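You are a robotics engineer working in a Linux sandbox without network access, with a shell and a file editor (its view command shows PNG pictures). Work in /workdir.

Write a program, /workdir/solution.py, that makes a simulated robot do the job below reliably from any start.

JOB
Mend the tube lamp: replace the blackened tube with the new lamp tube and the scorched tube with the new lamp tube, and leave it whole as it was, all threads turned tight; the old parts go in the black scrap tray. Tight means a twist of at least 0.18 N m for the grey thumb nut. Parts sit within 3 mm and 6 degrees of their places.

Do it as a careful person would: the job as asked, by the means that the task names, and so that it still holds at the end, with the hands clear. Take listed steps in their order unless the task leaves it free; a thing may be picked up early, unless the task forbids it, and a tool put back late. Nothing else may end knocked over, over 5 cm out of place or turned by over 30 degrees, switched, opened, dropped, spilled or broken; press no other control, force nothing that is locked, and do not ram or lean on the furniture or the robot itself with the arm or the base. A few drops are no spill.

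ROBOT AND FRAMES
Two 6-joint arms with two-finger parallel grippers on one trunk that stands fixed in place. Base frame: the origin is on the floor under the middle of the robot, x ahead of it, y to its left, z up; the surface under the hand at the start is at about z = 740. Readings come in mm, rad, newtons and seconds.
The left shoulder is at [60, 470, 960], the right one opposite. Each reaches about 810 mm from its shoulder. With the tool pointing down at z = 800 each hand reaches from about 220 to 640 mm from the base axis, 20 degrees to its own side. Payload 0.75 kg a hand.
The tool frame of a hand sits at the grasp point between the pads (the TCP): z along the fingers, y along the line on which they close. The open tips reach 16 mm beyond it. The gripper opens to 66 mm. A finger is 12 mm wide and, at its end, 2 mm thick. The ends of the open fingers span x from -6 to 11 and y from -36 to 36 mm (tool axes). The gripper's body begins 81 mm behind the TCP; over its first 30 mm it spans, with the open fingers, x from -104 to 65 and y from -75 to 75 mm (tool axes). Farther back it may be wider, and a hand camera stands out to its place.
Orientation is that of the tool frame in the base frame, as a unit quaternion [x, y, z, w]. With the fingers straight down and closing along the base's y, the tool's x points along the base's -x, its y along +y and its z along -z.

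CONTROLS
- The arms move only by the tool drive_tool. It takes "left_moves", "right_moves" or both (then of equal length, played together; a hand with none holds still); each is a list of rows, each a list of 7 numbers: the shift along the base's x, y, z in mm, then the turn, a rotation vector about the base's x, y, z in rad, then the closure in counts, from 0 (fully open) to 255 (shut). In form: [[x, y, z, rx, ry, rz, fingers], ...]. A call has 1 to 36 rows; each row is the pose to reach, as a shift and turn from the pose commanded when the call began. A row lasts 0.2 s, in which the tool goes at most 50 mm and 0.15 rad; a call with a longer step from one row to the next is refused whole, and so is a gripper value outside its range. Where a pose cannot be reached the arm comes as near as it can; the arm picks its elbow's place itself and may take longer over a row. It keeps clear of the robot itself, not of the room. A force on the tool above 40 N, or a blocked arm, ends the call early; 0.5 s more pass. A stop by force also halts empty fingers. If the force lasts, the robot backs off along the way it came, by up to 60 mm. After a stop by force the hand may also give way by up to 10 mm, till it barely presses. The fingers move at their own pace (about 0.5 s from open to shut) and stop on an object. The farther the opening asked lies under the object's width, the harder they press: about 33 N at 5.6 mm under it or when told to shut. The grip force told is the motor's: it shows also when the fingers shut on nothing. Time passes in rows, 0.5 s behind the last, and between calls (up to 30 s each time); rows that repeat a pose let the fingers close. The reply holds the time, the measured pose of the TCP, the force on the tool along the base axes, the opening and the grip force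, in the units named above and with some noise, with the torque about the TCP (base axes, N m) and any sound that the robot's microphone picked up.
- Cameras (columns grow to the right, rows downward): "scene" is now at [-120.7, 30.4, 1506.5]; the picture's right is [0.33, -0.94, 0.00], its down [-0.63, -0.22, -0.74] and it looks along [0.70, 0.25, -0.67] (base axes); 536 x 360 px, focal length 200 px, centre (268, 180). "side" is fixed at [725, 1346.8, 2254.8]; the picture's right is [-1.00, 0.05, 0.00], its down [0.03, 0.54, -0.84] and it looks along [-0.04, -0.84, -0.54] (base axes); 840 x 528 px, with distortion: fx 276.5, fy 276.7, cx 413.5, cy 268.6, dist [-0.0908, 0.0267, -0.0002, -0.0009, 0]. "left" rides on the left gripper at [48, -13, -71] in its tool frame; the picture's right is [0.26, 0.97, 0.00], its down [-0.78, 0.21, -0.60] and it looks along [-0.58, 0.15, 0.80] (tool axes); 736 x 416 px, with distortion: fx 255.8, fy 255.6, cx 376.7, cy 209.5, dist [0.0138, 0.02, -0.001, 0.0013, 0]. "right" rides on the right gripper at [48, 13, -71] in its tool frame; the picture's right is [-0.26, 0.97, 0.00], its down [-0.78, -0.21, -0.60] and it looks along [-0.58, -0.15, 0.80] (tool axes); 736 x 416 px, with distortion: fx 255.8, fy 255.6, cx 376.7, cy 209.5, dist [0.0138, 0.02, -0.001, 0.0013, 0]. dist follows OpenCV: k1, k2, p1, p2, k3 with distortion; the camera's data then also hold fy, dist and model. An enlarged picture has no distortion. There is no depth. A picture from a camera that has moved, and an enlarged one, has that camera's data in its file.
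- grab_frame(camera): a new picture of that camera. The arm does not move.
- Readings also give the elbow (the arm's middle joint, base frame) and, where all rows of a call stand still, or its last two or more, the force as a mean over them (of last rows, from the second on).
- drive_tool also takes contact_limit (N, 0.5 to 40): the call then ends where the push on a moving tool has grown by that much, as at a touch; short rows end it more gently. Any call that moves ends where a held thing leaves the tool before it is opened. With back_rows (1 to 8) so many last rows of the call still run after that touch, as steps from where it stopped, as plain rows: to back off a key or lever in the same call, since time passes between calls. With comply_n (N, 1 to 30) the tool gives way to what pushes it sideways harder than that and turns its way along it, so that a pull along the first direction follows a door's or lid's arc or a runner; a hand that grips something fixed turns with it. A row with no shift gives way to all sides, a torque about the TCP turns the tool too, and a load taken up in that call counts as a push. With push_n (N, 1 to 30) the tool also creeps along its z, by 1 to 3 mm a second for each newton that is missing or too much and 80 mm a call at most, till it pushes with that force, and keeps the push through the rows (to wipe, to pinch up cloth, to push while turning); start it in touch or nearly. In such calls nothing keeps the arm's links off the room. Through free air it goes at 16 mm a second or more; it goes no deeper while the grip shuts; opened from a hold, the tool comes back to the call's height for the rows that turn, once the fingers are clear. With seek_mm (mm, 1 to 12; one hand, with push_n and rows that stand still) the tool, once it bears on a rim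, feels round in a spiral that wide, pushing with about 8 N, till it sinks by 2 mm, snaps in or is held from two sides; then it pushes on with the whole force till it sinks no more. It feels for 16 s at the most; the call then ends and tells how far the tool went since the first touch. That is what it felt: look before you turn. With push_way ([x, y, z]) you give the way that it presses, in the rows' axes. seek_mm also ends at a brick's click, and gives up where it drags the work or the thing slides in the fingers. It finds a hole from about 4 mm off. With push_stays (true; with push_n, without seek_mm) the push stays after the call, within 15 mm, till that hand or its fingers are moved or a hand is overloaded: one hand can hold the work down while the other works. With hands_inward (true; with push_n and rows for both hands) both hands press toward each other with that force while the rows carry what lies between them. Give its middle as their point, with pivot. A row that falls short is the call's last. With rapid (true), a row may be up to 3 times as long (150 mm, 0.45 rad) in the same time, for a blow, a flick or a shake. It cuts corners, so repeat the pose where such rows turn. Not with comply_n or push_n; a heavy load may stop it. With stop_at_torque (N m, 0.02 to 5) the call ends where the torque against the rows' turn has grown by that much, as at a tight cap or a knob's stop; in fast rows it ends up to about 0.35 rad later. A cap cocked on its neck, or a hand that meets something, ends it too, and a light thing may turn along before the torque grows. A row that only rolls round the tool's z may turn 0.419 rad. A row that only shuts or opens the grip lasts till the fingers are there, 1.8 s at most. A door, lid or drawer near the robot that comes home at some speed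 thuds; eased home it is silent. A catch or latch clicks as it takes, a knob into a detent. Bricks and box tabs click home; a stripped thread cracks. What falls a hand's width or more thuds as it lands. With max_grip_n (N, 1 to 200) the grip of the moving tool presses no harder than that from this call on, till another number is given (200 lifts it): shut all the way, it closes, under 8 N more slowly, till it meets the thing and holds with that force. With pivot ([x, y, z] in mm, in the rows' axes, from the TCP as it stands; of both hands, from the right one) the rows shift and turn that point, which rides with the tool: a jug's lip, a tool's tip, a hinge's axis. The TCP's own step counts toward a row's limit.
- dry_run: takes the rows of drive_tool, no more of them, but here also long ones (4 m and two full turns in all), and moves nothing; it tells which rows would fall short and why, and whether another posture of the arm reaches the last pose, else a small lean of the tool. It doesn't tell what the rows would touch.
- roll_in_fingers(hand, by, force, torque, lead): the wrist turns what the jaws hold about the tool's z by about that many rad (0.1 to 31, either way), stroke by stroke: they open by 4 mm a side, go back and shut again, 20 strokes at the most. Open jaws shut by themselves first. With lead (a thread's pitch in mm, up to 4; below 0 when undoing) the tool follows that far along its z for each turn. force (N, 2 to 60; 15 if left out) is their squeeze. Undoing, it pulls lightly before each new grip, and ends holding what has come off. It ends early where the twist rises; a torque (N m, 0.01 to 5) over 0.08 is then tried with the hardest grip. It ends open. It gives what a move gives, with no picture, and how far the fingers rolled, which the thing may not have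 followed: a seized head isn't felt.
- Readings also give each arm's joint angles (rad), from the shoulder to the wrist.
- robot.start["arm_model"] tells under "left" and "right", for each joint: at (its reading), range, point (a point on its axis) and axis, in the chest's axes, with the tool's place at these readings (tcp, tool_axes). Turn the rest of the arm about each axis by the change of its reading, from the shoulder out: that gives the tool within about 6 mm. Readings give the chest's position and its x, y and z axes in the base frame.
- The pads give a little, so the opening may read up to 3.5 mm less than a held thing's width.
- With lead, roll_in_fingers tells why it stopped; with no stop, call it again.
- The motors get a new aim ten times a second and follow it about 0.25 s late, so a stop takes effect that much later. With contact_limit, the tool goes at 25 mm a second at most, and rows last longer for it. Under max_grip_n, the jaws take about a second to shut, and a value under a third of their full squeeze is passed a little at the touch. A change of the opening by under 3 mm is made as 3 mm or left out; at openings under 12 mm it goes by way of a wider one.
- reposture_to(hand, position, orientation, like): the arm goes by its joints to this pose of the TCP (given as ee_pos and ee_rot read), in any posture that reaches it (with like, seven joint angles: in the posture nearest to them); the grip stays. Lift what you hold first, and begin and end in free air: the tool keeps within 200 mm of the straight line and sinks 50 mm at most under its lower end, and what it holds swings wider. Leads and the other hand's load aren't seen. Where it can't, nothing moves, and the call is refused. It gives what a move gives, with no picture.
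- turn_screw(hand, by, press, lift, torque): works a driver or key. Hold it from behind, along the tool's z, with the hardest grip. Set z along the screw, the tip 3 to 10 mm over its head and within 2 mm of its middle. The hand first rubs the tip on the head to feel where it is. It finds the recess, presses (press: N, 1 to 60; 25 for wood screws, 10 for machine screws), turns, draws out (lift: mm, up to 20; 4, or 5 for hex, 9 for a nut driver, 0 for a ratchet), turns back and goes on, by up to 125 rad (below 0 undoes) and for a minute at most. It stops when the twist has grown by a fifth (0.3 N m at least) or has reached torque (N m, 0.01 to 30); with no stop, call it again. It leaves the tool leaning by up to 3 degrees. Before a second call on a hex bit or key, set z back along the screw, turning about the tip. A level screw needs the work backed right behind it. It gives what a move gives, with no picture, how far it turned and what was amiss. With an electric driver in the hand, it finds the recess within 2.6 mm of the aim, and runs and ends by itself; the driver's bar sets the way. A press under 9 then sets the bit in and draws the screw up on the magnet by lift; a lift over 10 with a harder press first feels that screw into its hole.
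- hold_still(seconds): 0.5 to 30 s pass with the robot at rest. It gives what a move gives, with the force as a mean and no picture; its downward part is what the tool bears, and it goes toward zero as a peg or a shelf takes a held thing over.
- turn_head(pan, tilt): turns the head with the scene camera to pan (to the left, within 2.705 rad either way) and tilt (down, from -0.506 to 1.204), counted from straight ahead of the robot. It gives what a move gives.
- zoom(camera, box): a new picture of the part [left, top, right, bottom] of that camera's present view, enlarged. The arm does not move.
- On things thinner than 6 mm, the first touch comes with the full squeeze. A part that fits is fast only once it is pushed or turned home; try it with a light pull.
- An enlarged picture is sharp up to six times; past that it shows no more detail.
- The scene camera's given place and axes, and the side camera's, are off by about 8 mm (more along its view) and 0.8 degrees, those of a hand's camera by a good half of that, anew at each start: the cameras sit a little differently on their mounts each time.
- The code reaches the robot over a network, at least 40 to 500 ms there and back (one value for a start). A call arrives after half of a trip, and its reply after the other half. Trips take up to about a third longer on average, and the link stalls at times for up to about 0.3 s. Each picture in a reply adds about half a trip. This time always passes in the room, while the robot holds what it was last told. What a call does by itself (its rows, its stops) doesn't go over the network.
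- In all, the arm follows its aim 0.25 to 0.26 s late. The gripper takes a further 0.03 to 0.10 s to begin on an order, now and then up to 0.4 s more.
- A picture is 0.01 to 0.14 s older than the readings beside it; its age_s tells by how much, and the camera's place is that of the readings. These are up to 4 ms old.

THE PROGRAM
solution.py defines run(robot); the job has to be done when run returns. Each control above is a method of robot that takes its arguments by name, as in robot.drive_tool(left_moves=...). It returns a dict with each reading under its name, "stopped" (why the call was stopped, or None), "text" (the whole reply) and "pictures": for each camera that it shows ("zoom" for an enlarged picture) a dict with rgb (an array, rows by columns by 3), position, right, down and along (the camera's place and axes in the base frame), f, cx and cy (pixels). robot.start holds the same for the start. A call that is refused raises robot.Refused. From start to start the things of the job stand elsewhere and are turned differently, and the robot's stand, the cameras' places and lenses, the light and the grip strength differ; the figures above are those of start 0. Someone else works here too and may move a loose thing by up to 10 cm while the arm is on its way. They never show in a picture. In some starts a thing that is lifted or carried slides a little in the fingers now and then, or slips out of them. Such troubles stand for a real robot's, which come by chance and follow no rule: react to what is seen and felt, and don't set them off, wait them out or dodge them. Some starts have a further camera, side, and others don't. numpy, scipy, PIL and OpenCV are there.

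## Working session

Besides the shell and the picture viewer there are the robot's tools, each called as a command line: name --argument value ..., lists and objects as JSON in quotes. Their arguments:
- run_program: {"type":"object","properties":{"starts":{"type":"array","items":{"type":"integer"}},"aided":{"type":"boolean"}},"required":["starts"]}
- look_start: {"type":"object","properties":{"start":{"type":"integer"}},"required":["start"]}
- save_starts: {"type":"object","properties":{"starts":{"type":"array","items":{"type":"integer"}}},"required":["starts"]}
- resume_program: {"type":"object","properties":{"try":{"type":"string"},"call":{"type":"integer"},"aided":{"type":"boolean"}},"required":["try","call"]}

Start 0 reads:
time_s: 0.0
left_ee_pos: [422.5, 270.3, 1015.7]
left_ee_rot: [0.001, 1.0, 0.004, -0.006]
left_wrist_force: [-0.2, -0.5, 0.2]
left_torque: [0.01, -0.01, 0.01]
left_gripper_width: 65.9
left_finger_force: 0.0
left_joint angles: [0.504, 0.201, 0.0, 1.461, -0.002, 1.496, 0.503]
left_elbow: [163.1, 412.9, 1241.9]
right_ee_pos: [328.3, -127.1, 991.5]
right_ee_rot: [-0.003, 1.0, -0.005, -0.004]
right_wrist_force: [1.0, 0.6, -0.3]
right_torque: [-0.04, -0.02, -0.03]
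right_gripper_width: 65.9
right_finger_force: 0.0
right_joint angles: [0.906, 0.281, 0.0, 1.424, 0.002, 1.45, 0.901]
right_elbow: [146.8, -359.3, 1231.9]
chest position: [0.1, -0.1, 960.1]
chest axes: [[1.0, 0.0004, 0.0], [-0.0004, 1.0, 0.0], [0.0, 0.0, 1.0]]
head pan, tilt: [0.339, 0.731]
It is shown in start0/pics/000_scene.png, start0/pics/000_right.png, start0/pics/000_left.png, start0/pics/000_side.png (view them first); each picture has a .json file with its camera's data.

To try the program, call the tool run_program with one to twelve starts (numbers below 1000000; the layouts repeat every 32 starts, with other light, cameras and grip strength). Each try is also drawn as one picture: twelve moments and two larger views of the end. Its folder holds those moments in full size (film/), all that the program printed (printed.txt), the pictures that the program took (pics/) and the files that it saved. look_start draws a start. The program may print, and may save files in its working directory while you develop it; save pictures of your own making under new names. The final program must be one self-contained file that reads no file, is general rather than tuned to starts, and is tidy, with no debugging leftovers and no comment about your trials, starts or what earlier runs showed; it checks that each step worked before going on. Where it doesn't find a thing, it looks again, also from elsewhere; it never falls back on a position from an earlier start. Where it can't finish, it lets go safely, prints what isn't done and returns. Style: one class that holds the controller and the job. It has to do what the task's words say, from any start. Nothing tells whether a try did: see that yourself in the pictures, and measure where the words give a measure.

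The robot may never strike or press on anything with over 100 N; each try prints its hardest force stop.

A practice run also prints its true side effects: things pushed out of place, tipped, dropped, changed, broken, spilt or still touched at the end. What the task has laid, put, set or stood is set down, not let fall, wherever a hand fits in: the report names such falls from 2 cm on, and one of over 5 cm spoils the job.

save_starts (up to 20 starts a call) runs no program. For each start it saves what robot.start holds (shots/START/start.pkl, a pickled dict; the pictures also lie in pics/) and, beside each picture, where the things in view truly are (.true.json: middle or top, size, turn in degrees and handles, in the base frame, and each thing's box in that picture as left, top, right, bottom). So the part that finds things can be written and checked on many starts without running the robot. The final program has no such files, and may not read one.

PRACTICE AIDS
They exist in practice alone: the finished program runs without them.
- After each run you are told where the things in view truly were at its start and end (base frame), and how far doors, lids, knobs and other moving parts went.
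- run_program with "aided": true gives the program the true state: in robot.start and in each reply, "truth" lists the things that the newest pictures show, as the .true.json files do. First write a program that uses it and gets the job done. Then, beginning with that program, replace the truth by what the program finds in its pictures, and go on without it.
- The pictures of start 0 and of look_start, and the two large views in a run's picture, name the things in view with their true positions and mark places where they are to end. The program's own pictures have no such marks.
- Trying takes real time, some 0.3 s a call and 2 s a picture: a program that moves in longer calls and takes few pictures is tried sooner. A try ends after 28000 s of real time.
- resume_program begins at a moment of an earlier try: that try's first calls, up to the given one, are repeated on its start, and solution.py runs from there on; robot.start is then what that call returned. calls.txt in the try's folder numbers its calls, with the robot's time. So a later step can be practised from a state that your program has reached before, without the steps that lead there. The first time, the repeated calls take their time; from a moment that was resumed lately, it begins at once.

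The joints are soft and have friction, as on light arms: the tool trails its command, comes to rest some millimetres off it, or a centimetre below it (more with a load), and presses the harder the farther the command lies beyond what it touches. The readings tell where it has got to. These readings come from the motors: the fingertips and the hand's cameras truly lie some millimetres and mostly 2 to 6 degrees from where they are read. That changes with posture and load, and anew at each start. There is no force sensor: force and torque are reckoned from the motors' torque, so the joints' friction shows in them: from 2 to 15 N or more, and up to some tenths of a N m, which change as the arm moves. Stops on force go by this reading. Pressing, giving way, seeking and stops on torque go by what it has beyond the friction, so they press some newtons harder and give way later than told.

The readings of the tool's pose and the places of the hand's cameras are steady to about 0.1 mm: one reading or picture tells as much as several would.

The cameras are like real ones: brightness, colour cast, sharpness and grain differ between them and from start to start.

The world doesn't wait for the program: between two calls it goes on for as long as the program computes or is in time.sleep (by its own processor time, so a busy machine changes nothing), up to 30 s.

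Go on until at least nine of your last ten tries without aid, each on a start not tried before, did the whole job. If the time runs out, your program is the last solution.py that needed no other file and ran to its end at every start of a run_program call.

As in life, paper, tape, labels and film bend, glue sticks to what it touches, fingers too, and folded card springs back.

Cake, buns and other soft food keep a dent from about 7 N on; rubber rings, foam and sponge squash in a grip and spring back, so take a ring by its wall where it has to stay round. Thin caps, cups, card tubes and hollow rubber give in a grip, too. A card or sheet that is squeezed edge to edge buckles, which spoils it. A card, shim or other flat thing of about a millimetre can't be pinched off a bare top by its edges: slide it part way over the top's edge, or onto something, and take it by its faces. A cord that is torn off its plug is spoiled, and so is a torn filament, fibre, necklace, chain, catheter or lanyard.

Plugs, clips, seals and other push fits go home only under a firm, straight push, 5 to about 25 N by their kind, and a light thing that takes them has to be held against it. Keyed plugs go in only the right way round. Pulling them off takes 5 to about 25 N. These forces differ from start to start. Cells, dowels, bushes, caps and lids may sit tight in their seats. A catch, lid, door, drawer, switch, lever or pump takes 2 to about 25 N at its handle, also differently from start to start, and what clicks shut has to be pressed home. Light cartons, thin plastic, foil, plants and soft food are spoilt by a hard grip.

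```bash
cd /workdir; ls -laR . | head -50; cat start0/pics/*.json; nproc; free -g; python3 -c "import cv2, scipy, numpy; print(cv2.__version__, scipy.__version__, numpy.__version__)"; pip list 2>/dev/null
```

```text
.:
total 16
drwxr-xr-x  4 agent agent 4096 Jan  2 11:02 .
drwxr-xr-x 22 root  root  4096 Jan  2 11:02 ..
drwxr-xr-x  2 agent agent 4096 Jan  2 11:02 pics
drwxr-xr-x  3 agent agent 4096 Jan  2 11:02 start0

./pics:
total 8
drwxr-xr-x 2 agent agent 4096 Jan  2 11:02 .
drwxr-xr-x 4 agent agent 4096 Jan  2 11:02 ..

./start0:
total 12
drwxr-xr-x 3 agent agent 4096 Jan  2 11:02 .
drwxr-xr-x 4 agent agent 4096 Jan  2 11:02 ..
drwxr-xr-x 2 agent agent 4096 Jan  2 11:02 pics

./start0/pics:
total 1948
drwxr-xr-x 2 agent agent   4096 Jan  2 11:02 .
drwxr-xr-x 3 agent agent   4096 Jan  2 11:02 ..
-rw-r--r-- 1 agent agent    270 Jan  1  1970 000_left.json
-rw-r--r-- 1 agent agent 487720 Jan  1  1970 000_left.png
-rw-r--r-- 1 agent agent    273 Jan  1  1970 000_right.json
-rw-r--r-- 1 agent agent 392108 Jan  1  1970 000_right.png
-rw-r--r-- 1 agent agent    196 Jan  1  1970 000_scene.json
-rw-r--r-- 1 agent agent 357769 Jan  1  1970 000_scene.png
-rw-r--r-- 1 agent agent    276 Jan  1  1970 000_side.json
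-rw-r--r-- 1 agent agent 722988 Jan  1  1970 000_side.png
{"position": [374.8, 257.2, 1087.3], "right": [-0.2559, 0.9666, 0.0102], "down": [0.7826, 0.201, 0.5892], "along": [0.5675, 0.1587, -0.8079], "f": 255.8, "cx": 376.7, "cy": 209.5, "fy": 255.6, "dist": [0.0138, 0.02, -0.001, 0.0013, 0], "model": "radial", "age_s": 0.118}{"position": [279.7, -113.8, 1062.1], "right": [0.2489, 0.9684, -0.0131], "down": [0.7825, -0.1931, 0.592], "along": [0.5707, -0.1576, -0.8059], "f": 255.8, "cx": 376.7, "cy": 209.5, "fy": 255.6, "dist": [0.0138, 0.02, -0.001, 0.0013, 0], "model": "radial", "age_s": 0.125}{"position": [-120.7, 30.4, 1506.5], "right": [0.3331, -0.9429, 0.0], "down": [-0.6298, -0.2225, -0.7442], "along": [0.7018, 0.2479, -0.6679], "f": 200.4, "cx": 268.0, "cy": 180.0, "age_s": 0.114}{"position": [725.0, 1346.8, 2254.8], "right": [-0.9986, 0.0535, 0.0], "down": [0.029, 0.5411, -0.8405], "along": [-0.0449, -0.8393, -0.5419], "f": 276.5, "cx": 413.5, "cy": 268.6, "fy": 276.7, "dist": [-0.0908, 0.0267, -0.0002, -0.0009, 0], "model": "radial", "age_s": 0.122}2
               total        used        free      shared  buff/cache   available
Mem:               3           0           3           0           0           3
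Swap:              0           0           0
4.12.0 1.16.1 2.3.5
```

View /workdir/start0/pics/000_scene.png

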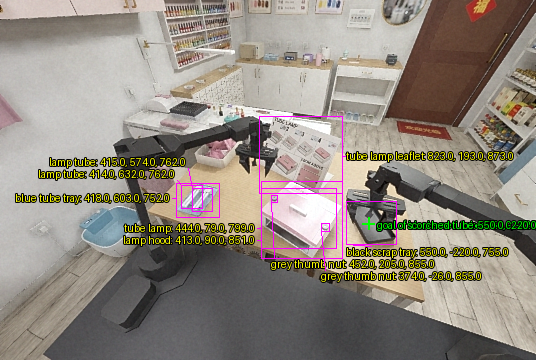

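View /workdir/start0/pics/000_right.png

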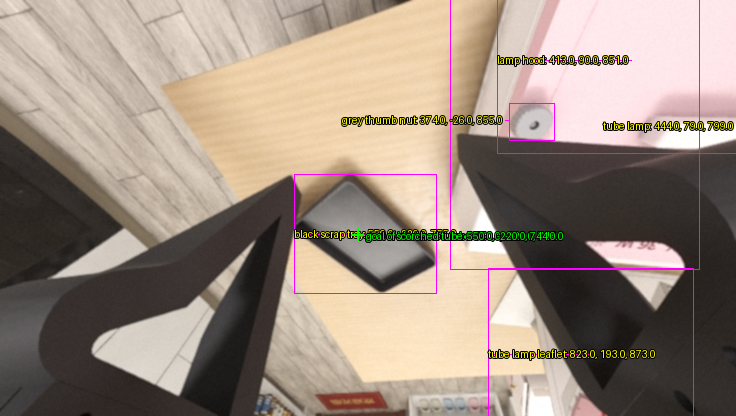

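View /workdir/start0/pics/000_left.png

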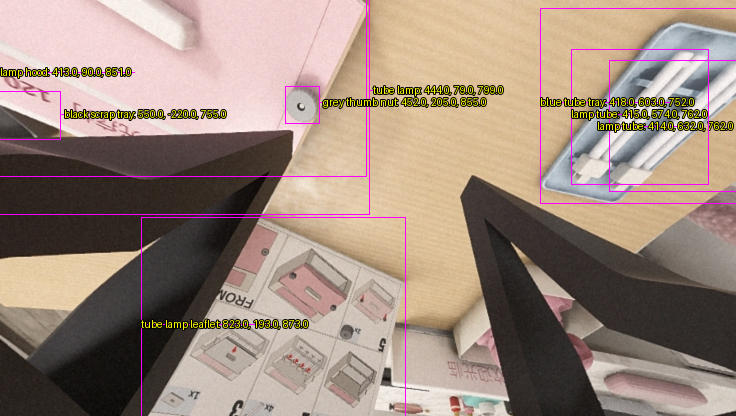

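View /workdir/start0/pics/000_side.png

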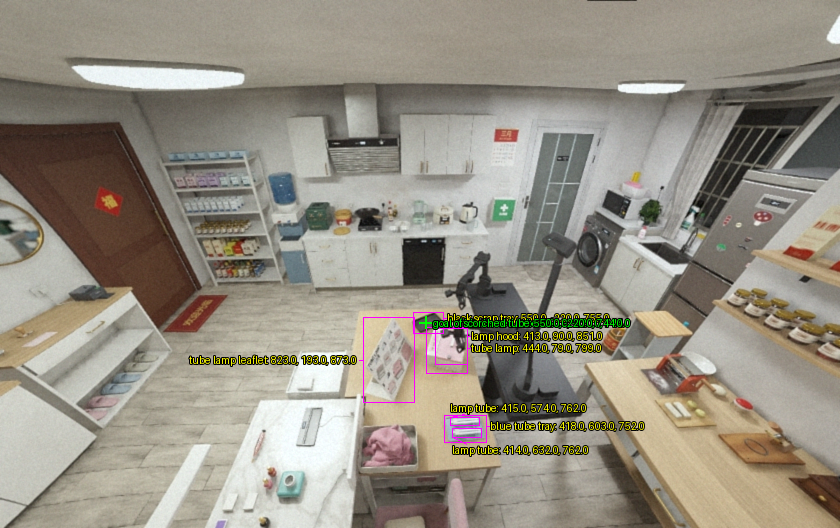

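save_starts --starts '[0,1,2,3,4,5,6,7,8,9,10,11,12,13,14,15]'

```text
shots/0: start.pkl, pics/000_scene.true.json, pics/000_right.true.json, pics/000_left.true.json, pics/000_side.true.json
shots/1: start.pkl, pics/000_scene.true.json, pics/000_right.true.json, pics/000_left.true.json, pics/000_side.true.json
shots/2: start.pkl, pics/000_scene.true.json, pics/000_right.true.json, pics/000_left.true.json, pics/000_side.true.json
shots/3: start.pkl, pics/000_scene.true.json, pics/000_right.true.json, pics/000_left.true.json, pics/000_side.true.json
shots/4: start.pkl, pics/000_scene.true.json, pics/000_right.true.json, pics/000_left.true.json, pics/000_side.true.json
shots/5: start.pkl, pics/000_scene.true.json, pics/000_right.true.json, pics/000_left.true.json, pics/000_side.true.json
shots/6: start.pkl, pics/000_scene.true.json, pics/000_right.true.json, pics/000_left.true.json
shots/7: start.pkl, pics/000_scene.true.json, pics/000_right.true.json, pics/000_left.true.json, pics/000_side.true.json
shots/8: start.pkl, pics/000_scene.true.json, pics/000_right.true.json, pics/000_left.true.json, pics/000_side.true.json
shots/9: start.pkl, pics/000_scene.true.json, pics/000_right.true.json, pics/000_left.true.json, pics/000_side.true.json
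shots/10: start.pkl, pics/000_scene.true.json, pics/000_right.true.json, pics/000_left.true.json, pics/000_side.true.json
shots/11: start.pkl, pics/000_scene.true.json, pics/000_right.true.json, pics/000_left.true.json, pics/000_side.true.json
shots/12: start.pkl, pics/000_scene.true.json, pics/000_right.true.json, pics/000_left.true.json
shots/13: start.pkl, pics/000_scene.true.json, pics/000_right.true.json, pics/000_left.true.json, pics/000_side.true.json
shots/14: start.pkl, pics/000_scene.true.json, pics/000_right.true.json, pics/000_left.true.json, pics/000_side.true.json
shots/15: start.pkl, pics/000_scene.true.json, pics/000_right.true.json, pics/000_left.true.json
```

look_start --start 1

```text
time_s: 0.0
left_ee_pos: [327.2, 132.5, 1046.5]
left_ee_rot: [0.002, 1.0, 0.007, -0.005]
left_wrist_force: [-0.2, -0.1, -0.3]
left_torque: [-0.01, 0.0, 0.03]
left_gripper_width: 66.0
left_finger_force: 0.0
left_joint angles: [0.902, 0.258, 0.0, 1.274, 0.0, 1.627, 0.897]
left_elbow: [142.9, 365.0, 1235.1]
right_ee_pos: [318.9, -151.3, 1030.7]
right_ee_rot: [-0.003, 1.0, -0.005, -0.004]
right_wrist_force: [-0.1, 0.2, -0.9]
right_torque: [0.07, 0.03, 0.03]
right_gripper_width: 66.0
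right_finger_force: 0.0
right_joint angles: [0.888, 0.185, 0.0, 1.431, 0.002, 1.539, 0.883]
right_elbow: [131.9, -381.9, 1244.0]
chest position: [0.1, 0.0, 960.0]
chest axes: [[1.0, 0.0, 0.0], [0.0, 1.0, 0.0], [0.0, 0.0, 1.0]]
head pan, tilt: [0.03, 0.873]
pictures: runs/002_start1/pics/000_scene.png, runs/002_start1/pics/000_right.png, runs/002_start1/pics/000_left.png, runs/002_start1/pics/000_side.png
```

save_starts --starts '[16,17,18,19,20,21,22,23,24,25,26,27,28,29,30,31]'

```text
shots/16: start.pkl, pics/000_scene.true.json, pics/000_right.true.json, pics/000_left.true.json, pics/000_side.true.json
shots/17: start.pkl, pics/000_scene.true.json, pics/000_right.true.json, pics/000_left.true.json, pics/000_side.true.json
shots/18: start.pkl, pics/000_scene.true.json, pics/000_right.true.json, pics/000_left.true.json
shots/19: start.pkl, pics/000_scene.true.json, pics/000_right.true.json, pics/000_left.true.json, pics/000_side.true.json
shots/20: start.pkl, pics/000_scene.true.json, pics/000_right.true.json, pics/000_left.true.json, pics/000_side.true.json
shots/21: start.pkl, pics/000_scene.true.json, pics/000_right.true.json, pics/000_left.true.json, pics/000_side.true.json
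shots/22: start.pkl, pics/000_scene.true.json, pics/000_right.true.json, pics/000_left.true.json, pics/000_side.true.json
shots/23: start.pkl, pics/000_scene.true.json, pics/000_right.true.json, pics/000_left.true.json, pics/000_side.true.json
shots/24: start.pkl, pics/000_scene.true.json, pics/000_right.true.json, pics/000_left.true.json
shots/25: start.pkl, pics/000_scene.true.json, pics/000_right.true.json, pics/000_left.true.json, pics/000_side.true.json
shots/26: start.pkl, pics/000_scene.true.json, pics/000_right.true.json, pics/000_left.true.json, pics/000_side.true.json
shots/27: start.pkl, pics/000_scene.true.json, pics/000_right.true.json, pics/000_left.true.json
shots/28: start.pkl, pics/000_scene.true.json, pics/000_right.true.json, pics/000_left.true.json, pics/000_side.true.json
shots/29: start.pkl, pics/000_scene.true.json, pics/000_right.true.json, pics/000_left.true.json, pics/000_side.true.json
shots/30: start.pkl, pics/000_scene.true.json, pics/000_right.true.json, pics/000_left.true.json
shots/31: start.pkl, pics/000_scene.true.json, pics/000_right.true.json, pics/000_left.true.json, pics/000_side.true.json
```

```bash
cd /workdir; ls -R shots/0; cat shots/0/pics/000_scene.true.json; echo; cat shots/0/pics/000_left.true.json; python3 -c "
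import pickle
d=pickle.load(open('shots/0/start.pkl','rb'))
for k,v in d.items():
    if k=='pictures':
        for c,p in v.items(): print(c,{a:(b.shape if a=='rgb' else b) for a,b in p.items()})
    else: print(k,repr(v))
"
```

```text
shots/0:
pics
start.pkl

shots/0/pics:
000_left.json
000_left.png
000_left.true.json
000_right.json
000_right.png
000_right.true.json
000_scene.json
000_scene.png
000_scene.true.json
000_side.json
000_side.png
000_side.true.json
{"time_s": 0.0, "things": [{"name": "tube lamp", "centre": [444.0, 79.0, 799.0], "size": [264.0, 235.0, 119.0], "yaw": -109.0, "tilt": 0, "foot_top_z": [740.0, 859.0], "box": [261, 181, 342, 258]}, {"name": "lamp hood", "centre": [413.0, 90.0, 851.0], "size": [264.0, 168.0, 46.0], "yaw": -109.0, "tilt": 0, "foot_top_z": [828.0, 874.0], "box": [261, 188, 336, 248]}, {"name": "lamp tube", "centre": [414.0, 632.0, 762.0], "size": [32.0, 20.0, 153.0], "yaw": -89.0, "tilt": 90, "foot_top_z": [752.0, 772.0], "box": [181, 185, 202, 208]}, {"name": "lamp tube", "centre": [415.0, 574.0, 762.0], "size": [32.0, 20.0, 153.0], "yaw": -89.0, "tilt": 90, "foot_top_z": [752.0, 772.0], "box": [192, 188, 212, 211]}, {"name": "grey thumb nut", "centre": [452.0, 205.0, 855.0], "size": [26.0, 26.0, 14.0], "yaw": -109.0, "tilt": 0, "foot_top_z": [848.0, 862.0], "box": [271, 195, 277, 202]}, {"name": "grey thumb nut", "centre": [374.0, -26.0, 855.0], "size": [26.0, 26.0, 14.0], "yaw": -109.0, "tilt": 0, "foot_top_z": [848.0, 862.0], "box": [321, 223, 329, 231]}, {"name": "black scrap tray", "top": [550.0, -220.0, 744.0], "size": [124.0, 204.0], "yaw": -63.0}, {"name": "black scrap tray", "centre": [550.0, -220.0, 755.0], "size": [130.0, 210.0, 30.0], "yaw": -63.0, "tilt": 0, "foot_top_z": [740.0, 770.0], "box": [346, 201, 396, 244]},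 {"name": "blue tube tray", "centre": [418.0, 603.0, 752.0], "size": [130.0, 200.0, 24.0], "yaw": -89.0, "tilt": 0, "foot_top_z": [740.0, 764.0], "box": [176, 183, 219, 217]}, {"name": "tube lamp leaflet", "centre": [823.0, 193.0, 873.0], "size": [420.0, 193.0, 265.0], "yaw": -110.0, "tilt": 0, "foot_top_z": [740.0, 1005.0], "box": [259, 116, 342, 193]}]}
{"time_s": 0.0, "things": [{"name": "tube lamp", "centre": [444.0, 79.0, 799.0], "size": [264.0, 235.0, 119.0], "yaw": -109.0, "tilt": 0, "foot_top_z": [740.0, 859.0], "box": [-53, -34, 369, 214]}, {"name": "lamp hood", "centre": [413.0, 90.0, 851.0], "size": [264.0, 168.0, 46.0], "yaw": -109.0, "tilt": 0, "foot_top_z": [828.0, 874.0], "box": [-53, -34, 366, 176]}, {"name": "lamp tube", "centre": [414.0, 632.0, 762.0], "size": [32.0, 20.0, 153.0], "yaw": -89.0, "tilt": 90, "foot_top_z": [752.0, 772.0], "box": [609, 60, 765, 191]}, {"name": "lamp tube", "centre": [415.0, 574.0, 762.0], "size": [32.0, 20.0, 153.0], "yaw": -89.0, "tilt": 90, "foot_top_z": [752.0, 772.0], "box": [571, 49, 708, 184]}, {"name": "grey thumb nut", "centre": [452.0, 205.0, 855.0], "size": [26.0, 26.0, 14.0], "yaw": -109.0, "tilt": 0, "foot_top_z": [848.0, 862.0], "box": [285, 86, 319, 123]}, {"name": "grey thumb nut", "centre": [374.0, -26.0, 855.0], "size": [26.0, 26.0, 14.0], "yaw": -109.0, "tilt": 0, "foot_top_z": [848.0, 862.0]}, {"name": "black scrap tray", "top": [550.0, -220.0, 744.0], "size": [124.0, 204.0], "yaw": -63.0}, {"name": "black scrap tray", "centre": [550.0, -220.0, 755.0], "size": [130.0, 210.0, 30.0], "yaw": -63.0, "tilt": 0, "foot_top_z": [740.0, 770.0], "box": [-33, 91, 60, 139]}, {"name": "blue tube tray", "centre": [418.0, 603.0, 752.0], "size": [130.0, 200.0, 24.0], "yaw": -89.0, "tilt": 0, "foot_top_z": [740.0, 764.0],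 "box": [540, 8, 799, 203]}, {"name": "tube lamp leaflet", "centre": [823.0, 193.0, 873.0], "size": [420.0, 193.0, 265.0], "yaw": -110.0, "tilt": 0, "foot_top_z": [740.0, 1005.0], "box": [141, 217, 405, 427]}]}stopped None
text 'time_s: 0.0\nleft_ee_pos: [422.5, 270.3, 1015.7]\nleft_ee_rot: [0.001, 1.0, 0.004, -0.006]\nleft_wrist_force: [-0.2, -0.5, 0.2]\nleft_torque: [0.01, -0.01, 0.01]\nleft_gripper_width: 65.9\nleft_finger_force: 0.0\nleft_joint angles: [0.504, 0.201, 0.0, 1.461, -0.002, 1.496, 0.503]\nleft_elbow: [163.1, 412.9, 1241.9]\nright_ee_pos: [328.3, -127.1, 991.5]\nright_ee_rot: [-0.003, 1.0, -0.005, -0.004]\nright_wrist_force: [1.0, 0.6, -0.3]\nright_torque: [-0.04, -0.02, -0.03]\nright_gripper_width: 65.9\nright_finger_force: 0.0\nright_joint angles: [0.906, 0.281, 0.0, 1.424, 0.002, 1.45, 0.901]\nright_elbow: [146.8, -359.3, 1231.9]\nchest position: [0.1, -0.1, 960.1]\nchest axes: [[1.0, 0.0004, 0.0], [-0.0004, 1.0, 0.0], [0.0, 0.0, 1.0]]\nhead pan, tilt: [0.339, 0.731]'
time_s 0.0
left_ee_pos [422.5, 270.3, 1015.7]
left_ee_rot [0.001, 1.0, 0.004, -0.006]
left_wrist_force [-0.2, -0.5, 0.2]
left_torque [0.01, -0.01, 0.01]
left_gripper_width 65.9
left_finger_force 0.0
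left_joint angles [0.504, 0.201, 0.0, 1.461, -0.002, 1.496, 0.503]
left_elbow [163.1, 412.9, 1241.9]
right_ee_pos [328.3, -127.1, 991.5]
right_ee_rot [-0.003, 1.0, -0.005, -0.004]
right_wrist_force [1.0, 0.6, -0.3]
right_torque [-0.04, -0.02, -0.03]
right_gripper_width 65.9
right_finger_force 0.0
right_joint angles [0.906, 0.281, 0.0, 1.424, 0.002, 1.45, 0.901]
right_elbow [146.8, -359.3, 1231.9]
chest position [0.1, -0.1, 960.1]
chest axes [[1.0, 0.0004, 0.0], [-0.0004, 1.0, 0.0], [0.0, 0.0, 1.0]]
head pan, tilt [0.339, 0.731]
scene {'position': array([-120.7,   30.4, 1506.5]), 'right': array([ 0.3331, -0.9429,  0.    ]), 'down': array([-0.6298, -0.2225, -0.7442]), 'along': array([ 0.7018,  0.2479, -0.6679]), 'f': 200.4, 'cx': 268.0, 'cy': 180.0, 'age_s': 0.114, 'rgb': (360, 536, 3)}
right {'position': array([ 279.7, -113.8, 1062.1]), 'right': array([ 0.2489,  0.9684, -0.0131]), 'down': array([ 0.7825, -0.1931,  0.592 ]), 'along': array([ 0.5707, -0.1576, -0.8059]), 'f': 255.8, 'cx': 376.7, 'cy': 209.5, 'fy': 255.6, 'dist': array([ 0.0138,  0.02  , -0.001 ,  0.0013,  0.    ]), 'model': 'radial', 'age_s': 0.125, 'rgb': (416, 736, 3)}
left {'position': array([ 374.8,  257.2, 1087.3]), 'right': array([-0.2559,  0.9666,  0.0102]), 'down': array([0.7826, 0.201 , 0.5892]), 'along': array([ 0.5675,  0.1587, -0.8079]), 'f': 255.8, 'cx': 376.7, 'cy': 209.5, 'fy': 255.6, 'dist': array([ 0.0138,  0.02  , -0.001 ,  0.0013,  0.    ]), 'model': 'radial', 'age_s': 0.118, 'rgb': (416, 736, 3)}
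side {'position': array([ 725. , 1346.8, 2254.8]), 'right': array([-0.9986,  0.0535,  0.    ]), 'down': array([ 0.029 ,  0.5411, -0.8405]), 'along': array([-0.0449, -0.8393, -0.5419]), 'f': 276.5, 'cx': 413.5, 'cy': 268.6, 'fy': 276.7, 'dist': array([-0.0908,  0.0267, -0.0002, -0.0009,  0.    ]), 'model': 'radial', 'age_s': 0.122, 'rgb': (528, 840, 3)}
arm_model {'left': {'at': [0.50457, 0.20036, 0.00017, 1.45997, -0.00157, 1.4961, 0.50196], 'range': [[-3.05433, 3.05433], [-1.81514, 1.22173], [0.0, 0.0], [0.03491, 3.10669], [-3.05433, 3.05433], [-1.8326, 2.19911], [-3.05433, 3.05433]], 'point': [[60.0, 470.0, -48.1], [60.0, 470.0, 0.0], [60.0, 470.0, 0.0], [163.4, 412.9, 282.1], [337.7, 316.6, 264.3], [424.9, 268.5, 255.3], [423.6, 269.4, 150.6]], 'axis': [[0.0, 0.0, -1.0], [0.4834, 0.8754, 0.0], [0.0, 0.0, 0.0], [0.4834, 0.8754, 0.0], [-0.8719, 0.4815, 0.0894], [0.4835, 0.8753, 0.0016], [0.0123, -0.0086, 0.9999]], 'slides': [False, False, False, False, False, False, False], 'tcp': [422.5, 270.2, 55.6], 'tool_axes': [[-0.9999, 0.0018, 0.0115], [0.0019, 1.0, 0.0086], [-0.0115, 0.0086, -0.9999]]}, 'right': {'at': [0.90652, 0.2817, 0.00017, 1.42419, 0.00105, 1.4495, 0.90007], 'range': [[-3.05433, 3.05433], [-1.81514, 1.22173], [0.0, 0.0], [0.03491, 3.10669], [-3.05433, 3.05433], [-1.8326, 2.19911], [-3.05433, 3.05433]], 'point': [[60.0, -470.0, -48.0], [60.0, -470.0, 0.0], [60.0, -470.0, 0.0], [146.7, -359.3, 271.6], [268.8, -203.2, 244.7], [329.9, -125.2, 231.2], [328.9, -126.3, 126.5]], 'axis': [[0.0, 0.0, 1.0], [-0.7874, 0.6164, 0.0], [0.0, 0.0, 0.0], [-0.7874, 0.6164, 0.0], [0.6108, 0.7802, -0.1347], [-0.7873, 0.6165, 0.001], [-0.0094, -0.0103, -0.9999]], 'slides': [False, False, False, False, False, False, False], 'tcp': [328.1, -127.3, 31.5], 'tool_axes': [[-0.9999, -0.0055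, 0.0086], [-0.0056, 0.9999, -0.0102], [-0.0086, -0.0103, -0.9999]]}}
```

```bash
cd /workdir; cat > summ.py <<'E'
import json,glob,pickle
for s in range(32):
    th={}
    for f in glob.glob(f'shots/{s}/pics/*.true.json'):
        for t in json.load(open(f))['things']:
            if 'centre' in t:
                th[(t['name'],tuple(t['centre']))]=t
    d=pickle.load(open(f'shots/{s}/start.pkl','rb'))
    print('==',s,'head',d['head pan, tilt'],'scene',d['pictures']['scene']['position'],d['pictures']['scene']['f'],d['pictures']['scene']['rgb'].shape,'L',d['pictures']['left']['f'],d['pictures']['left']['rgb'].shape, d['chest position'])
    for k,t in sorted(th.items()):
        print('   ',t['name'],t['centre'],t['size'],t['yaw'],t['tilt'],t['foot_top_z'])
E
python3 summ.py
```

```text
== 0 head [0.339, 0.731] scene [-120.7   30.4 1506.5] 200.4 (360, 536, 3) L 255.8 (416, 736, 3) [0.1, -0.1, 960.1]
    black scrap tray [550.0, -220.0, 755.0] [130.0, 210.0, 30.0] -63.0 0 [740.0, 770.0]
    blue tube tray [418.0, 603.0, 752.0] [130.0, 200.0, 24.0] -89.0 0 [740.0, 764.0]
    grey thumb nut [374.0, -26.0, 855.0] [26.0, 26.0, 14.0] -109.0 0 [848.0, 862.0]
    grey thumb nut [452.0, 205.0, 855.0] [26.0, 26.0, 14.0] -109.0 0 [848.0, 862.0]
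    lamp hood [413.0, 90.0, 851.0] [264.0, 168.0, 46.0] -109.0 0 [828.0, 874.0]
    lamp tube [414.0, 632.0, 762.0] [32.0, 20.0, 153.0] -89.0 90 [752.0, 772.0]
    lamp tube [415.0, 574.0, 762.0] [32.0, 20.0, 153.0] -89.0 90 [752.0, 772.0]
    tube lamp [444.0, 79.0, 799.0] [264.0, 235.0, 119.0] -109.0 0 [740.0, 859.0]
    tube lamp leaflet [823.0, 193.0, 873.0] [420.0, 193.0, 265.0] -110.0 0 [740.0, 1005.0]
== 1 head [0.03, 0.873] scene [-123.2    2.4 1494.2] 269.6 (360, 536, 3) L 255.8 (416, 736, 3) [0.1, 0.0, 960.0]
    black scrap tray [518.0, -381.0, 755.0] [130.0, 210.0, 30.0] -114.0 0 [740.0, 770.0]
    blue tube tray [380.0, 454.0, 752.0] [130.0, 200.0, 24.0] -99.0 0 [740.0, 764.0]
    grey thumb nut [374.0, 187.0, 855.0] [26.0, 26.0, 14.0] -87.0 0 [848.0, 862.0]
    grey thumb nut [385.0, -57.0, 855.0] [26.0, 26.0, 14.0] -87.0 0 [848.0, 862.0]
    lamp hood [379.0, 65.0, 851.0] [264.0, 168.0, 46.0] -87.0 0 [828.0, 874.0]
    lamp tube [372.0, 426.0, 762.0] [32.0, 20.0, 153.0] -99.0 90 [752.0, 772.0]
    lamp tube [381.0, 483.0, 762.0] [32.0, 20.0, 153.0] -99.0 90 [752.0, 772.0]
    tube lamp [412.0, 66.0, 799.0] [264.0, 235.0, 119.0] -87.0 0 [740.0, 859.0]
== 2 head [-0.017, 0.855] scene [-122.2   -1.5 1495.6] 244.6 (360, 536, 3) L 255.8 (416, 736, 3) [-0.1, 0.1, 960.0]
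    black scrap tray [423.0, -295.0, 755.0] [130.0, 210.0, 30.0] -120.0 0 [740.0, 770.0]
    blue tube tray [401.0, 448.0, 752.0] [130.0, 200.0, 24.0] -90.0 0 [740.0, 764.0]
    grey thumb nut [338.0, 52.0, 855.0] [26.0, 26.0, 14.0] -93.0 0 [848.0, 862.0]
    grey thumb nut [351.0, 296.0, 855.0] [26.0, 26.0, 14.0] -93.0 0 [848.0, 862.0]
    lamp hood [345.0, 174.0, 851.0] [264.0, 168.0, 46.0] -93.0 0 [828.0, 874.0]
    lamp tube [398.0, 419.0, 762.0] [32.0, 20.0, 153.0] -90.0 90 [752.0, 772.0]
    lamp tube [398.0, 477.0, 762.0] [32.0, 20.0, 153.0] -90.0 90 [752.0, 772.0]Traceback (most recent call last):
  File "/workdir/summ.py", line 11, in <module>
    print('   ',t['name'],t['centre'],t['size'],t['yaw'],t['tilt'],t['foot_top_z'])
                                      ~^^^^^^^^
KeyError: 'size'
```

```bash
cd /workdir; cat > summ.py <<'E'
import json,glob,pickle
for s in range(32):
    th={}
    for f in glob.glob(f'shots/{s}/pics/*.true.json'):
        for t in json.load(open(f))['things']:
            if 'centre' in t and 'size' in t:
                th[(t['name'],tuple(t['centre']))]=t
            elif 'top' not in t and s<4: print(t)
    d=pickle.load(open(f'shots/{s}/start.pkl','rb'))
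    p=d['pictures']
    print('==',s,'head',d['head pan, tilt'],p['scene']['position'],p['scene']['f'],p['scene']['rgb'].shape,'L',p['left']['f'],p['right']['f'], d['chest position'])
    print('   '+' | '.join(f"{t['name'].replace('black ','').replace('grey thumb ','')} {[int(x) for x in t['centre'][:2]]} {int(t['yaw'])}" for k,t in sorted(th.items())))
E
python3 summ.py
```

```text
== 0 head [0.339, 0.731] [-120.7   30.4 1506.5] 200.4 (360, 536, 3) L 255.8 255.8 [0.1, -0.1, 960.1]
   scrap tray [550, -220] -63 | blue tube tray [418, 603] -89 | nut [374, -26] -109 | nut [452, 205] -109 | lamp hood [413, 90] -109 | lamp tube [414, 632] -89 | lamp tube [415, 574] -89 | tube lamp [444, 79] -109 | tube lamp leaflet [823, 193] -110
== 1 head [0.03, 0.873] [-123.2    2.4 1494.2] 269.6 (360, 536, 3) L 255.8 255.8 [0.1, 0.0, 960.0]
   scrap tray [518, -381] -114 | blue tube tray [380, 454] -99 | nut [374, 187] -87 | nut [385, -57] -87 | lamp hood [379, 65] -87 | lamp tube [372, 426] -99 | lamp tube [381, 483] -99 | tube lamp [412, 66] -87
{'name': 'pink staff t-shirt', 'centre': [733.0, 546.0, 789.0], 'corners': [[636.0, 640.0, 746.0], [662.0, 464.0, 805.0], [841.0, 478.0, 746.0], [847.0, 629.0, 777.0]], 'top_z': 899.0, 'own_corners': [[858.0, 552.0, 753.0], [722.0, 549.0, 745.0], [835.0, 621.0, 745.0], [808.0, 484.0, 745.0]], 'lies_open': 0.12, 'neck': [597.0, 577.0, 746.0], 'box': [368, 432, 422, 478]}
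{'name': 'pink staff t-shirt', 'centre': [733.0, 546.0, 789.0], 'corners': [[636.0, 640.0, 746.0], [662.0, 464.0, 805.0], [841.0, 478.0, 746.0], [847.0, 629.0, 777.0]], 'top_z': 899.0, 'own_corners': [[858.0, 552.0, 753.0], [722.0, 549.0, 745.0], [835.0, 621.0, 745.0], [808.0, 484.0, 745.0]], 'lies_open': 0.12, 'neck': [597.0, 577.0, 746.0], 'box': [112, 116, 160, 158]}
{'name': 'pink staff t-shirt', 'centre': [733.0, 546.0, 789.0], 'corners': [[636.0, 640.0, 746.0], [662.0, 464.0, 805.0], [841.0, 478.0, 746.0], [847.0, 629.0, 777.0]], 'top_z': 899.0, 'own_corners': [[858.0, 552.0, 753.0], [722.0, 549.0, 745.0], [835.0, 621.0, 745.0], [808.0, 484.0, 745.0]], 'lies_open': 0.12, 'neck': [597.0, 577.0, 746.0]}
{'name': 'pink staff t-shirt', 'centre': [733.0, 546.0, 789.0], 'corners': [[636.0, 640.0, 746.0], [662.0, 464.0, 805.0], [841.0, 478.0, 746.0], [847.0, 629.0, 777.0]], 'top_z': 899.0, 'own_corners': [[858.0, 552.0, 753.0], [722.0, 549.0, 745.0], [835.0, 621.0, 745.0], [808.0, 484.0, 745.0]], 'lies_open': 0.12, 'neck': [597.0, 577.0, 746.0], 'box': [343, 204, 461, 319]}
== 2 head [-0.017, 0.855] [-122.2   -1.5 1495.6] 244.6 (360, 536, 3) L 255.8 255.8 [-0.1, 0.1, 960.0]
   scrap tray [423, -295] -120 | blue tube tray [401, 448] -90 | nut [338, 52] -93 | nut [351, 296] -93 | lamp hood [345, 174] -93 | lamp tube [398, 419] -90 | lamp tube [398, 477] -90 | shirt basket [725, 550] -90 | tube lamp [377, 173] -93 | tube lamp leaflet [680, 130] -86Traceback (most recent call last):
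  File "/workdir/summ.py", line 11, in <module>
    print('==',s,'head',d['head pan, tilt'],p['scene']['position'],p['scene']['f'],p['scene']['rgb'].shape,'L',p['left']['f'],p['right']['f'], d['chest position'])
                        ~^^^^^^^^^^^^^^^^^^
KeyError: 'head pan, tilt'
```

```bash
cd /workdir; sed -i "s/d\['head pan, tilt'\]/d.get('head pan, tilt')/; s/elif 'top' not in t and s<4: print(t)/else: pass/" summ.py; python3 summ.py
```

```text
== 0 head [0.339, 0.731] [-120.7   30.4 1506.5] 200.4 (360, 536, 3) L 255.8 255.8 [0.1, -0.1, 960.1]
   scrap tray [550, -220] -63 | blue tube tray [418, 603] -89 | nut [374, -26] -109 | nut [452, 205] -109 | lamp hood [413, 90] -109 | lamp tube [414, 632] -89 | lamp tube [415, 574] -89 | tube lamp [444, 79] -109 | tube lamp leaflet [823, 193] -110
== 1 head [0.03, 0.873] [-123.2    2.4 1494.2] 269.6 (360, 536, 3) L 255.8 255.8 [0.1, 0.0, 960.0]
   scrap tray [518, -381] -114 | blue tube tray [380, 454] -99 | nut [374, 187] -87 | nut [385, -57] -87 | lamp hood [379, 65] -87 | lamp tube [372, 426] -99 | lamp tube [381, 483] -99 | tube lamp [412, 66] -87
== 2 head [-0.017, 0.855] [-122.2   -1.5 1495.6] 244.6 (360, 536, 3) L 255.8 255.8 [-0.1, 0.1, 960.0]
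   scrap tray [423, -295] -120 | blue tube tray [401, 448] -90 | nut [338, 52] -93 | nut [351, 296] -93 | lamp hood [345, 174] -93 | lamp tube [398, 419] -90 | lamp tube [398, 477] -90 | shirt basket [725, 550] -90 | tube lamp [377, 173] -93 | tube lamp leaflet [680, 130] -86
== 3 head None [-1088.5  1339.   1994.9] 348.2 (360, 536, 3) L 255.8 255.8 [0.1, 0.0, 960.0]
   scrap tray [473, -378] -75 | nut [364, -199] -96 | nut [388, 44] -96 | lamp hood [376, -77] -96 | lamp tube [342, 474] -80 | lamp tube [353, 417] -80 | tube lamp [409, -81] -96
== 4 head None [2876.7  -31.2 2025.9] 287.0 (360, 536, 3) L 255.8 255.8 [-0.1, -0.0, 960.0]
   scrap tray [484, -189] -91 | nut [384, 155] -89 | nut [389, -89] -89 | lamp hood [387, 33] -89 | lamp tube [412, 575] -122 | lamp tube [443, 624] -122 | tube lamp [420, 34] -89
== 5 head None [-139.2 1017.9 2236.1] 197.4 (360, 536, 3) L 255.8 255.8 [-0.1, 0.0, 960.1]
   scrap tray [527, -261] -98 | nut [376, 217] -72 | nut [453, -15] -72 | lamp hood [414, 101] -72 | lamp tube [471, 532] -74 | lamp tube [486, 476] -74 | tube lamp [446, 111] -72
== 6 head [0.024, 0.895] [-124.7    1.9 1492.3] 235.4 (360, 536, 3) L 255.8 255.8 [-0.0, 0.1, 959.8]
   scrap tray [454, -285] -119 | nut [374, -66] -92 | nut [381, 178] -92 | lamp hood [378, 56] -92 | lamp tube [419, 523] -95 | lamp tube [425, 581] -95 | tube lamp [410, 55] -92 | tube lamp leaflet [788, 173] -80
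== 7 head None [ 110.8 1152.7 2122.1] 195.8 (360, 536, 3) L 255.8 255.8 [0.0, 0.0, 960.2]
   scrap tray [524, -326] -76 | nut [427, 44] -89 | nut [432, -200] -89 | lamp hood [429, -78] -89 | lamp tube [451, 474] -107 | lamp tube [468, 530] -107 | tube lamp [462, -77] -89
== 8 head [0.127, 0.932] [-127.7   10.2 1489.1] 260.1 (360, 536, 3) L 255.8 255.8 [0.1, -0.0, 960.0]
   scrap tray [501, -245] -89 | nut [346, 106] -89 | nut [349, -138] -89 | lamp hood [347, -16] -89 | lamp tube [428, 580] -86 | lamp tube [433, 522] -86 | tube lamp [380, -16] -89
== 9 head [0.033, 0.848] [-121.8    2.9 1496.2] 249.2 (360, 536, 3) L 255.8 255.8 [-0.1, 0.0, 960.0]
   scrap tray [575, -228] -64 | blue tube tray [472, 555] -104 | nut [458, 161] -104 | nut [518, 397] -104 | lamp hood [488, 279] -104 | lamp tube [462, 528] -104 | lamp tube [476, 584] -104 | tube lamp [520, 271] -104
== 10 head [0.113, 0.749] [-116.9   10.2 1505. ] 258.1 (360, 536, 3) L 255.8 255.8 [-0.1, -0.0, 960.1]
   scrap tray [446, -346] -121 | blue tube tray [385, 454] -95 | nut [400, -38] -94 | nut [419, 206] -94 | lamp hood [409, 84] -94 | lamp tube [378, 425] -95 | lamp tube [384, 483] -95 | tube lamp [442, 81] -94 | tube lamp leaflet [760, 78] -78
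== 11 head None [ 105.6 1204.9 1997.6] 209.8 (360, 536, 3) L 255.8 255.8 [0.1, 0.1, 960.0]
   scrap tray [532, -279] -103 | blue tube tray [521, 495] -104 | nut [348, 70] -142 | nut [541, 220] -142 | lamp hood [444, 145] -142 | lamp tube [510, 468] -104 | lamp tube [525, 524] -104 | tube lamp [465, 119] -142
== 12 head [0.347, 0.747] [-121.7   31.  1505.2] 213.7 (360, 536, 3) L 255.8 255.8 [-0.1, 0.1, 960.0]
   scrap tray [462, -279] -77 | nut [397, -47] -101 | nut [443, 193] -101 | lamp hood [420, 73] -101 | lamp tube [341, 479] -105 | lamp tube [356, 536] -105 | tube lamp [452, 67] -101
== 13 head [-0.031, 0.991] [-131.1   -2.5 1484.6] 244.0 (360, 536, 3) L 255.8 255.8 [0.1, 0.0, 960.2]
   scrap tray [437, -354] -72 | blue tube tray [442, 399] -98 | nut [365, 145] -79 | nut [410, -95] -79 | lamp hood [388, 25] -79 | lamp tube [435, 370] -98 | lamp tube [443, 428] -98 | tube lamp [420, 31] -79
== 14 head [0.225, 0.869] [-125.2   18.7 1494.3] 247.9 (360, 536, 3) L 255.8 255.8 [-0.0, 0.1, 960.0]
   scrap tray [385, -227] -79 | nut [444, 275] -85 | nut [464, 31] -85 | lamp hood [454, 153] -85 | lamp tube [440, 623] -65 | lamp tube [464, 571] -65 | tube lamp [487, 156] -85
== 15 head [0.143, 1.033] [-134.8   10.4 1481.6] 251.1 (360, 536, 3) L 255.8 255.8 [-0.0, 0.1, 960.0]
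   scrap tray [486, -213] -66 | nut [365, 1] -106 | nut [434, 235] -106 | lamp hood [400, 118] -106 | lamp tube [406, 516] -97 | lamp tube [413, 574] -97 | tube lamp [432, 109] -106
== 16 head None [2648.9  225.6 2244.3] 295.8 (360, 536, 3) L 255.8 255.8 [-0.3, 0.0, 960.1]
   scrap tray [417, -186] -65 | nut [335, 30] -125 | nut [475, 230] -125 | lamp hood [405, 130] -125 | lamp tube [450, 613] -92 | lamp tube [452, 671] -92 | tube lamp [432, 111] -125
== 17 head [0.222, 0.916] [-128.    17.9 1490.6] 256.0 (360, 536, 3) L 255.8 255.8 [0.1, -0.1, 959.9]
   scrap tray [392, -311] -93 | nut [433, 264] -77 | nut [488, 26] -77 | lamp hood [460, 145] -77 | lamp tube [468, 464] -91 | lamp tube [469, 522] -91 | tube lamp [492, 152] -77
== 18 head [0.251, 0.812] [-122.4   21.7 1499.4] 273.5 (360, 536, 3) L 255.8 255.8 [-0.1, 0.1, 959.8]
   scrap tray [393, -259] -107 | blue tube tray [459, 502] -94 | nut [374, 103] -106 | nut [441, 338] -106 | lamp hood [407, 220] -106 | lamp tube [454, 473] -94 | lamp tube [458, 531] -94 | tube lamp [439, 211] -106 | tube lamp leaflet [733, 184] -91
== 19 head [0.164, 0.918] [-127.2   13.2 1490.4] 249.6 (360, 536, 3) L 255.8 255.8 [-0.2, -0.1, 960.0]
   scrap tray [401, -174] -99 | nut [372, 0] -118 | nut [485, 216] -118 | lamp hood [428, 108] -118 | lamp tube [407, 527] -106 | lamp tube [423, 583] -106 | tube lamp [458, 93] -118
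== 20 head [0.325, 0.834] [-125.4   27.4 1497.4] 216.6 (360, 536, 3) L 255.8 255.8 [-0.2, -0.1, 960.2]
   blue tube tray [443, 605] -87 | nut [393, 485] -83 | nut [421, 243] -83 | lamp hood [407, 364] -83 | lamp tube [438, 634] -87 | lamp tube [441, 576] -87 | tube lamp [439, 368] -83
== 21 head [0.005, 0.878] [-1.2360e+02  5.0000e-01  1.4937e+03] 248.2 (360, 536, 3) L 255.8 255.8 [-0.3, 0.1, 960.1]
   scrap tray [401, -345] -50 | nut [359, 2] -97 | nut [389, 244] -97 | lamp hood [374, 123] -97 | lamp tube [448, 418] -100 | lamp tube [458, 476] -100 | tube lamp [407, 119] -97
== 22 head [0.084, 0.833] [-121.2    7.3 1497.5] 257.4 (360, 536, 3) L 255.8 255.8 [-0.1, 0.0, 960.1]
   scrap tray [446, -193] -107 | blue tube tray [405, 549] -95 | nut [382, 300] -65 | nut [486, 79] -65 | lamp hood [434, 189] -65 | lamp tube [399, 520] -95 | lamp tube [404, 578] -95 | tube lamp [464, 203] -65 | tube lamp leaflet [760, 251] -92
== 23 head None [-160.9 1120.3 1889.5] 212.5 (360, 536, 3) L 255.8 255.8 [-0.0, 0.2, 960.0]
   scrap tray [508, -243] -71 | nut [362, 121] -137 | nut [541, 287] -137 | lamp hood [451, 204] -137 | lamp tube [430, 473] -107 | lamp tube [447, 528] -107 | tube lamp [474, 180] -137
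== 24 head None [-108.5 1059.2 1884.2] 201.2 (360, 536, 3) L 255.8 255.8 [-0.0, 0.0, 960.1]
   scrap tray [511, -334] -117 | nut [371, 196] -81 | nut [410, -44] -81 | lamp hood [391, 76] -81 | lamp tube [365, 422] -89 | lamp tube [365, 480] -89 | tube lamp [423, 81] -81
== 25 head None [ -95.3 1194.5 2068.5] 200.1 (360, 536, 3) L 255.8 255.8 [-0.1, 0.0, 960.1]
   scrap tray [417, -136] -104 | nut [361, 284] -76 | nut [418, 46] -76 | lamp hood [389, 165] -76 | lamp tube [443, 576] -101 | lamp tube [454, 633] -101 | tube lamp [421, 173] -76 | tube lamp leaflet [730, 159] -103
== 26 head [0.227, 0.929] [-128.9   18.1 1489.6] 243.3 (360, 536, 3) L 255.8 255.8 [-0.1, 0.1, 960.1]
   scrap tray [414, -325] -102 | nut [392, 172] -68 | nut [483, -55] -68 | lamp hood [438, 59] -68 | lamp tube [477, 482] -114 | lamp tube [501, 535] -114 | tube lamp [468, 71] -68
== 27 head [0.11, 0.864] [-123.2    9.3 1494.9] 222.9 (360, 536, 3) L 255.8 255.8 [-0.3, -0.1, 959.9]
   scrap tray [533, -261] -58 | blue tube tray [495, 491] -89 | nut [355, 209] -48 | nut [520, 29] -48 | lamp hood [438, 119] -48 | lamp tube [491, 520] -89 | lamp tube [492, 462] -89 | tube lamp [462, 141] -48
== 28 head [-0.147, 0.862] [-123.5  -12.3 1495. ] 216.1 (360, 536, 3) L 255.8 255.8 [-0.1, 0.0, 959.9]
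   scrap tray [500, -356] -89 | nut [339, 149] -36 | nut [537, 6] -36 | lamp hood [438, 77] -36 | lamp tube [454, 415] -93 | lamp tube [458, 473] -93 | tube lamp [458, 104] -36
== 29 head [-0.031, 1.0] [-131.8   -2.4 1483.9] 259.1 (360, 536, 3) L 255.8 255.8 [-0.0, 0.0, 960.1]
   scrap tray [539, -336] -123 | blue tube tray [509, 445] -102 | nut [379, 239] -56 | nut [514, 36] -56 | lamp hood [447, 137] -56 | lamp tube [500, 417] -102 | lamp tube [511, 474] -102 | tube lamp [474, 156] -56
== 30 head [0.26, 0.84] [-124.2   22.1 1496.9] 256.2 (360, 536, 3) L 255.8 255.8 [-0.0, -0.2, 960.0]
   scrap tray [484, -232] -66 | nut [366, 129] -42 | nut [547, -34] -42 | lamp hood [456, 47] -42 | lamp tube [468, 575] -105 | lamp tube [483, 632] -105 | tube lamp [478, 72] -42
== 31 head [-0.154, 1.059] [-136.8  -10.8 1479.7] 260.3 (360, 536, 3) L 255.8 255.8 [-0.0, -0.1, 960.0]
   blue tube tray [456, 343] -102 | nut [381, -99] -98 | nut [415, 143] -98 | lamp hood [398, 22] -98 | lamp tube [447, 315] -102 | lamp tube [459, 372] -102 | tube lamp [431, 17] -98
```

```bash
cd /workdir; mkdir -p v; cat > sheet.py <<'E'
import cv2,numpy as np,sys
def sheet(files,out,cols=3,scale=1.0,labels=None):
    ims=[]
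    for i,f in enumerate(files):
        im=cv2.imread(f) if isinstance(f,str) else f.copy()
        if scale!=1: im=cv2.resize(im,None,fx=scale,fy=scale,interpolation=cv2.INTER_AREA if scale<1 else cv2.INTER_CUBIC)
        if labels: cv2.putText(im,str(labels[i]),(4,16),0,0.55,(0,0,255),2)
        ims.append(im)
    h=max(i.shape[0] for i in ims);w=max(i.shape[1] for i in ims)
    rows=(len(ims)+cols-1)//cols
    S=np.zeros((rows*h,cols*w,3),np.uint8)
    for k,im in enumerate(ims):
        S[k//cols*h:k//cols*h+im.shape[0],k%cols*w:k%cols*w+im.shape[1]]=im
    cv2.imwrite(out,S)
if __name__=='__main__':
    import os
    sheet(sys.argv[4:],sys.argv[1],int(sys.argv[2]),float(sys.argv[3]),[f.split('/')[1][:14]+' '+os.path.basename(f)[:-4] for f in sys.argv[4:]])
E
python3 sheet.py v/a.png 3 1 shots/{0..11}/pics/000_scene.png;python3 sheet.py v/b.png 3 1 shots/{12..23}/pics/000_scene.png
```

```text
(no output)
```

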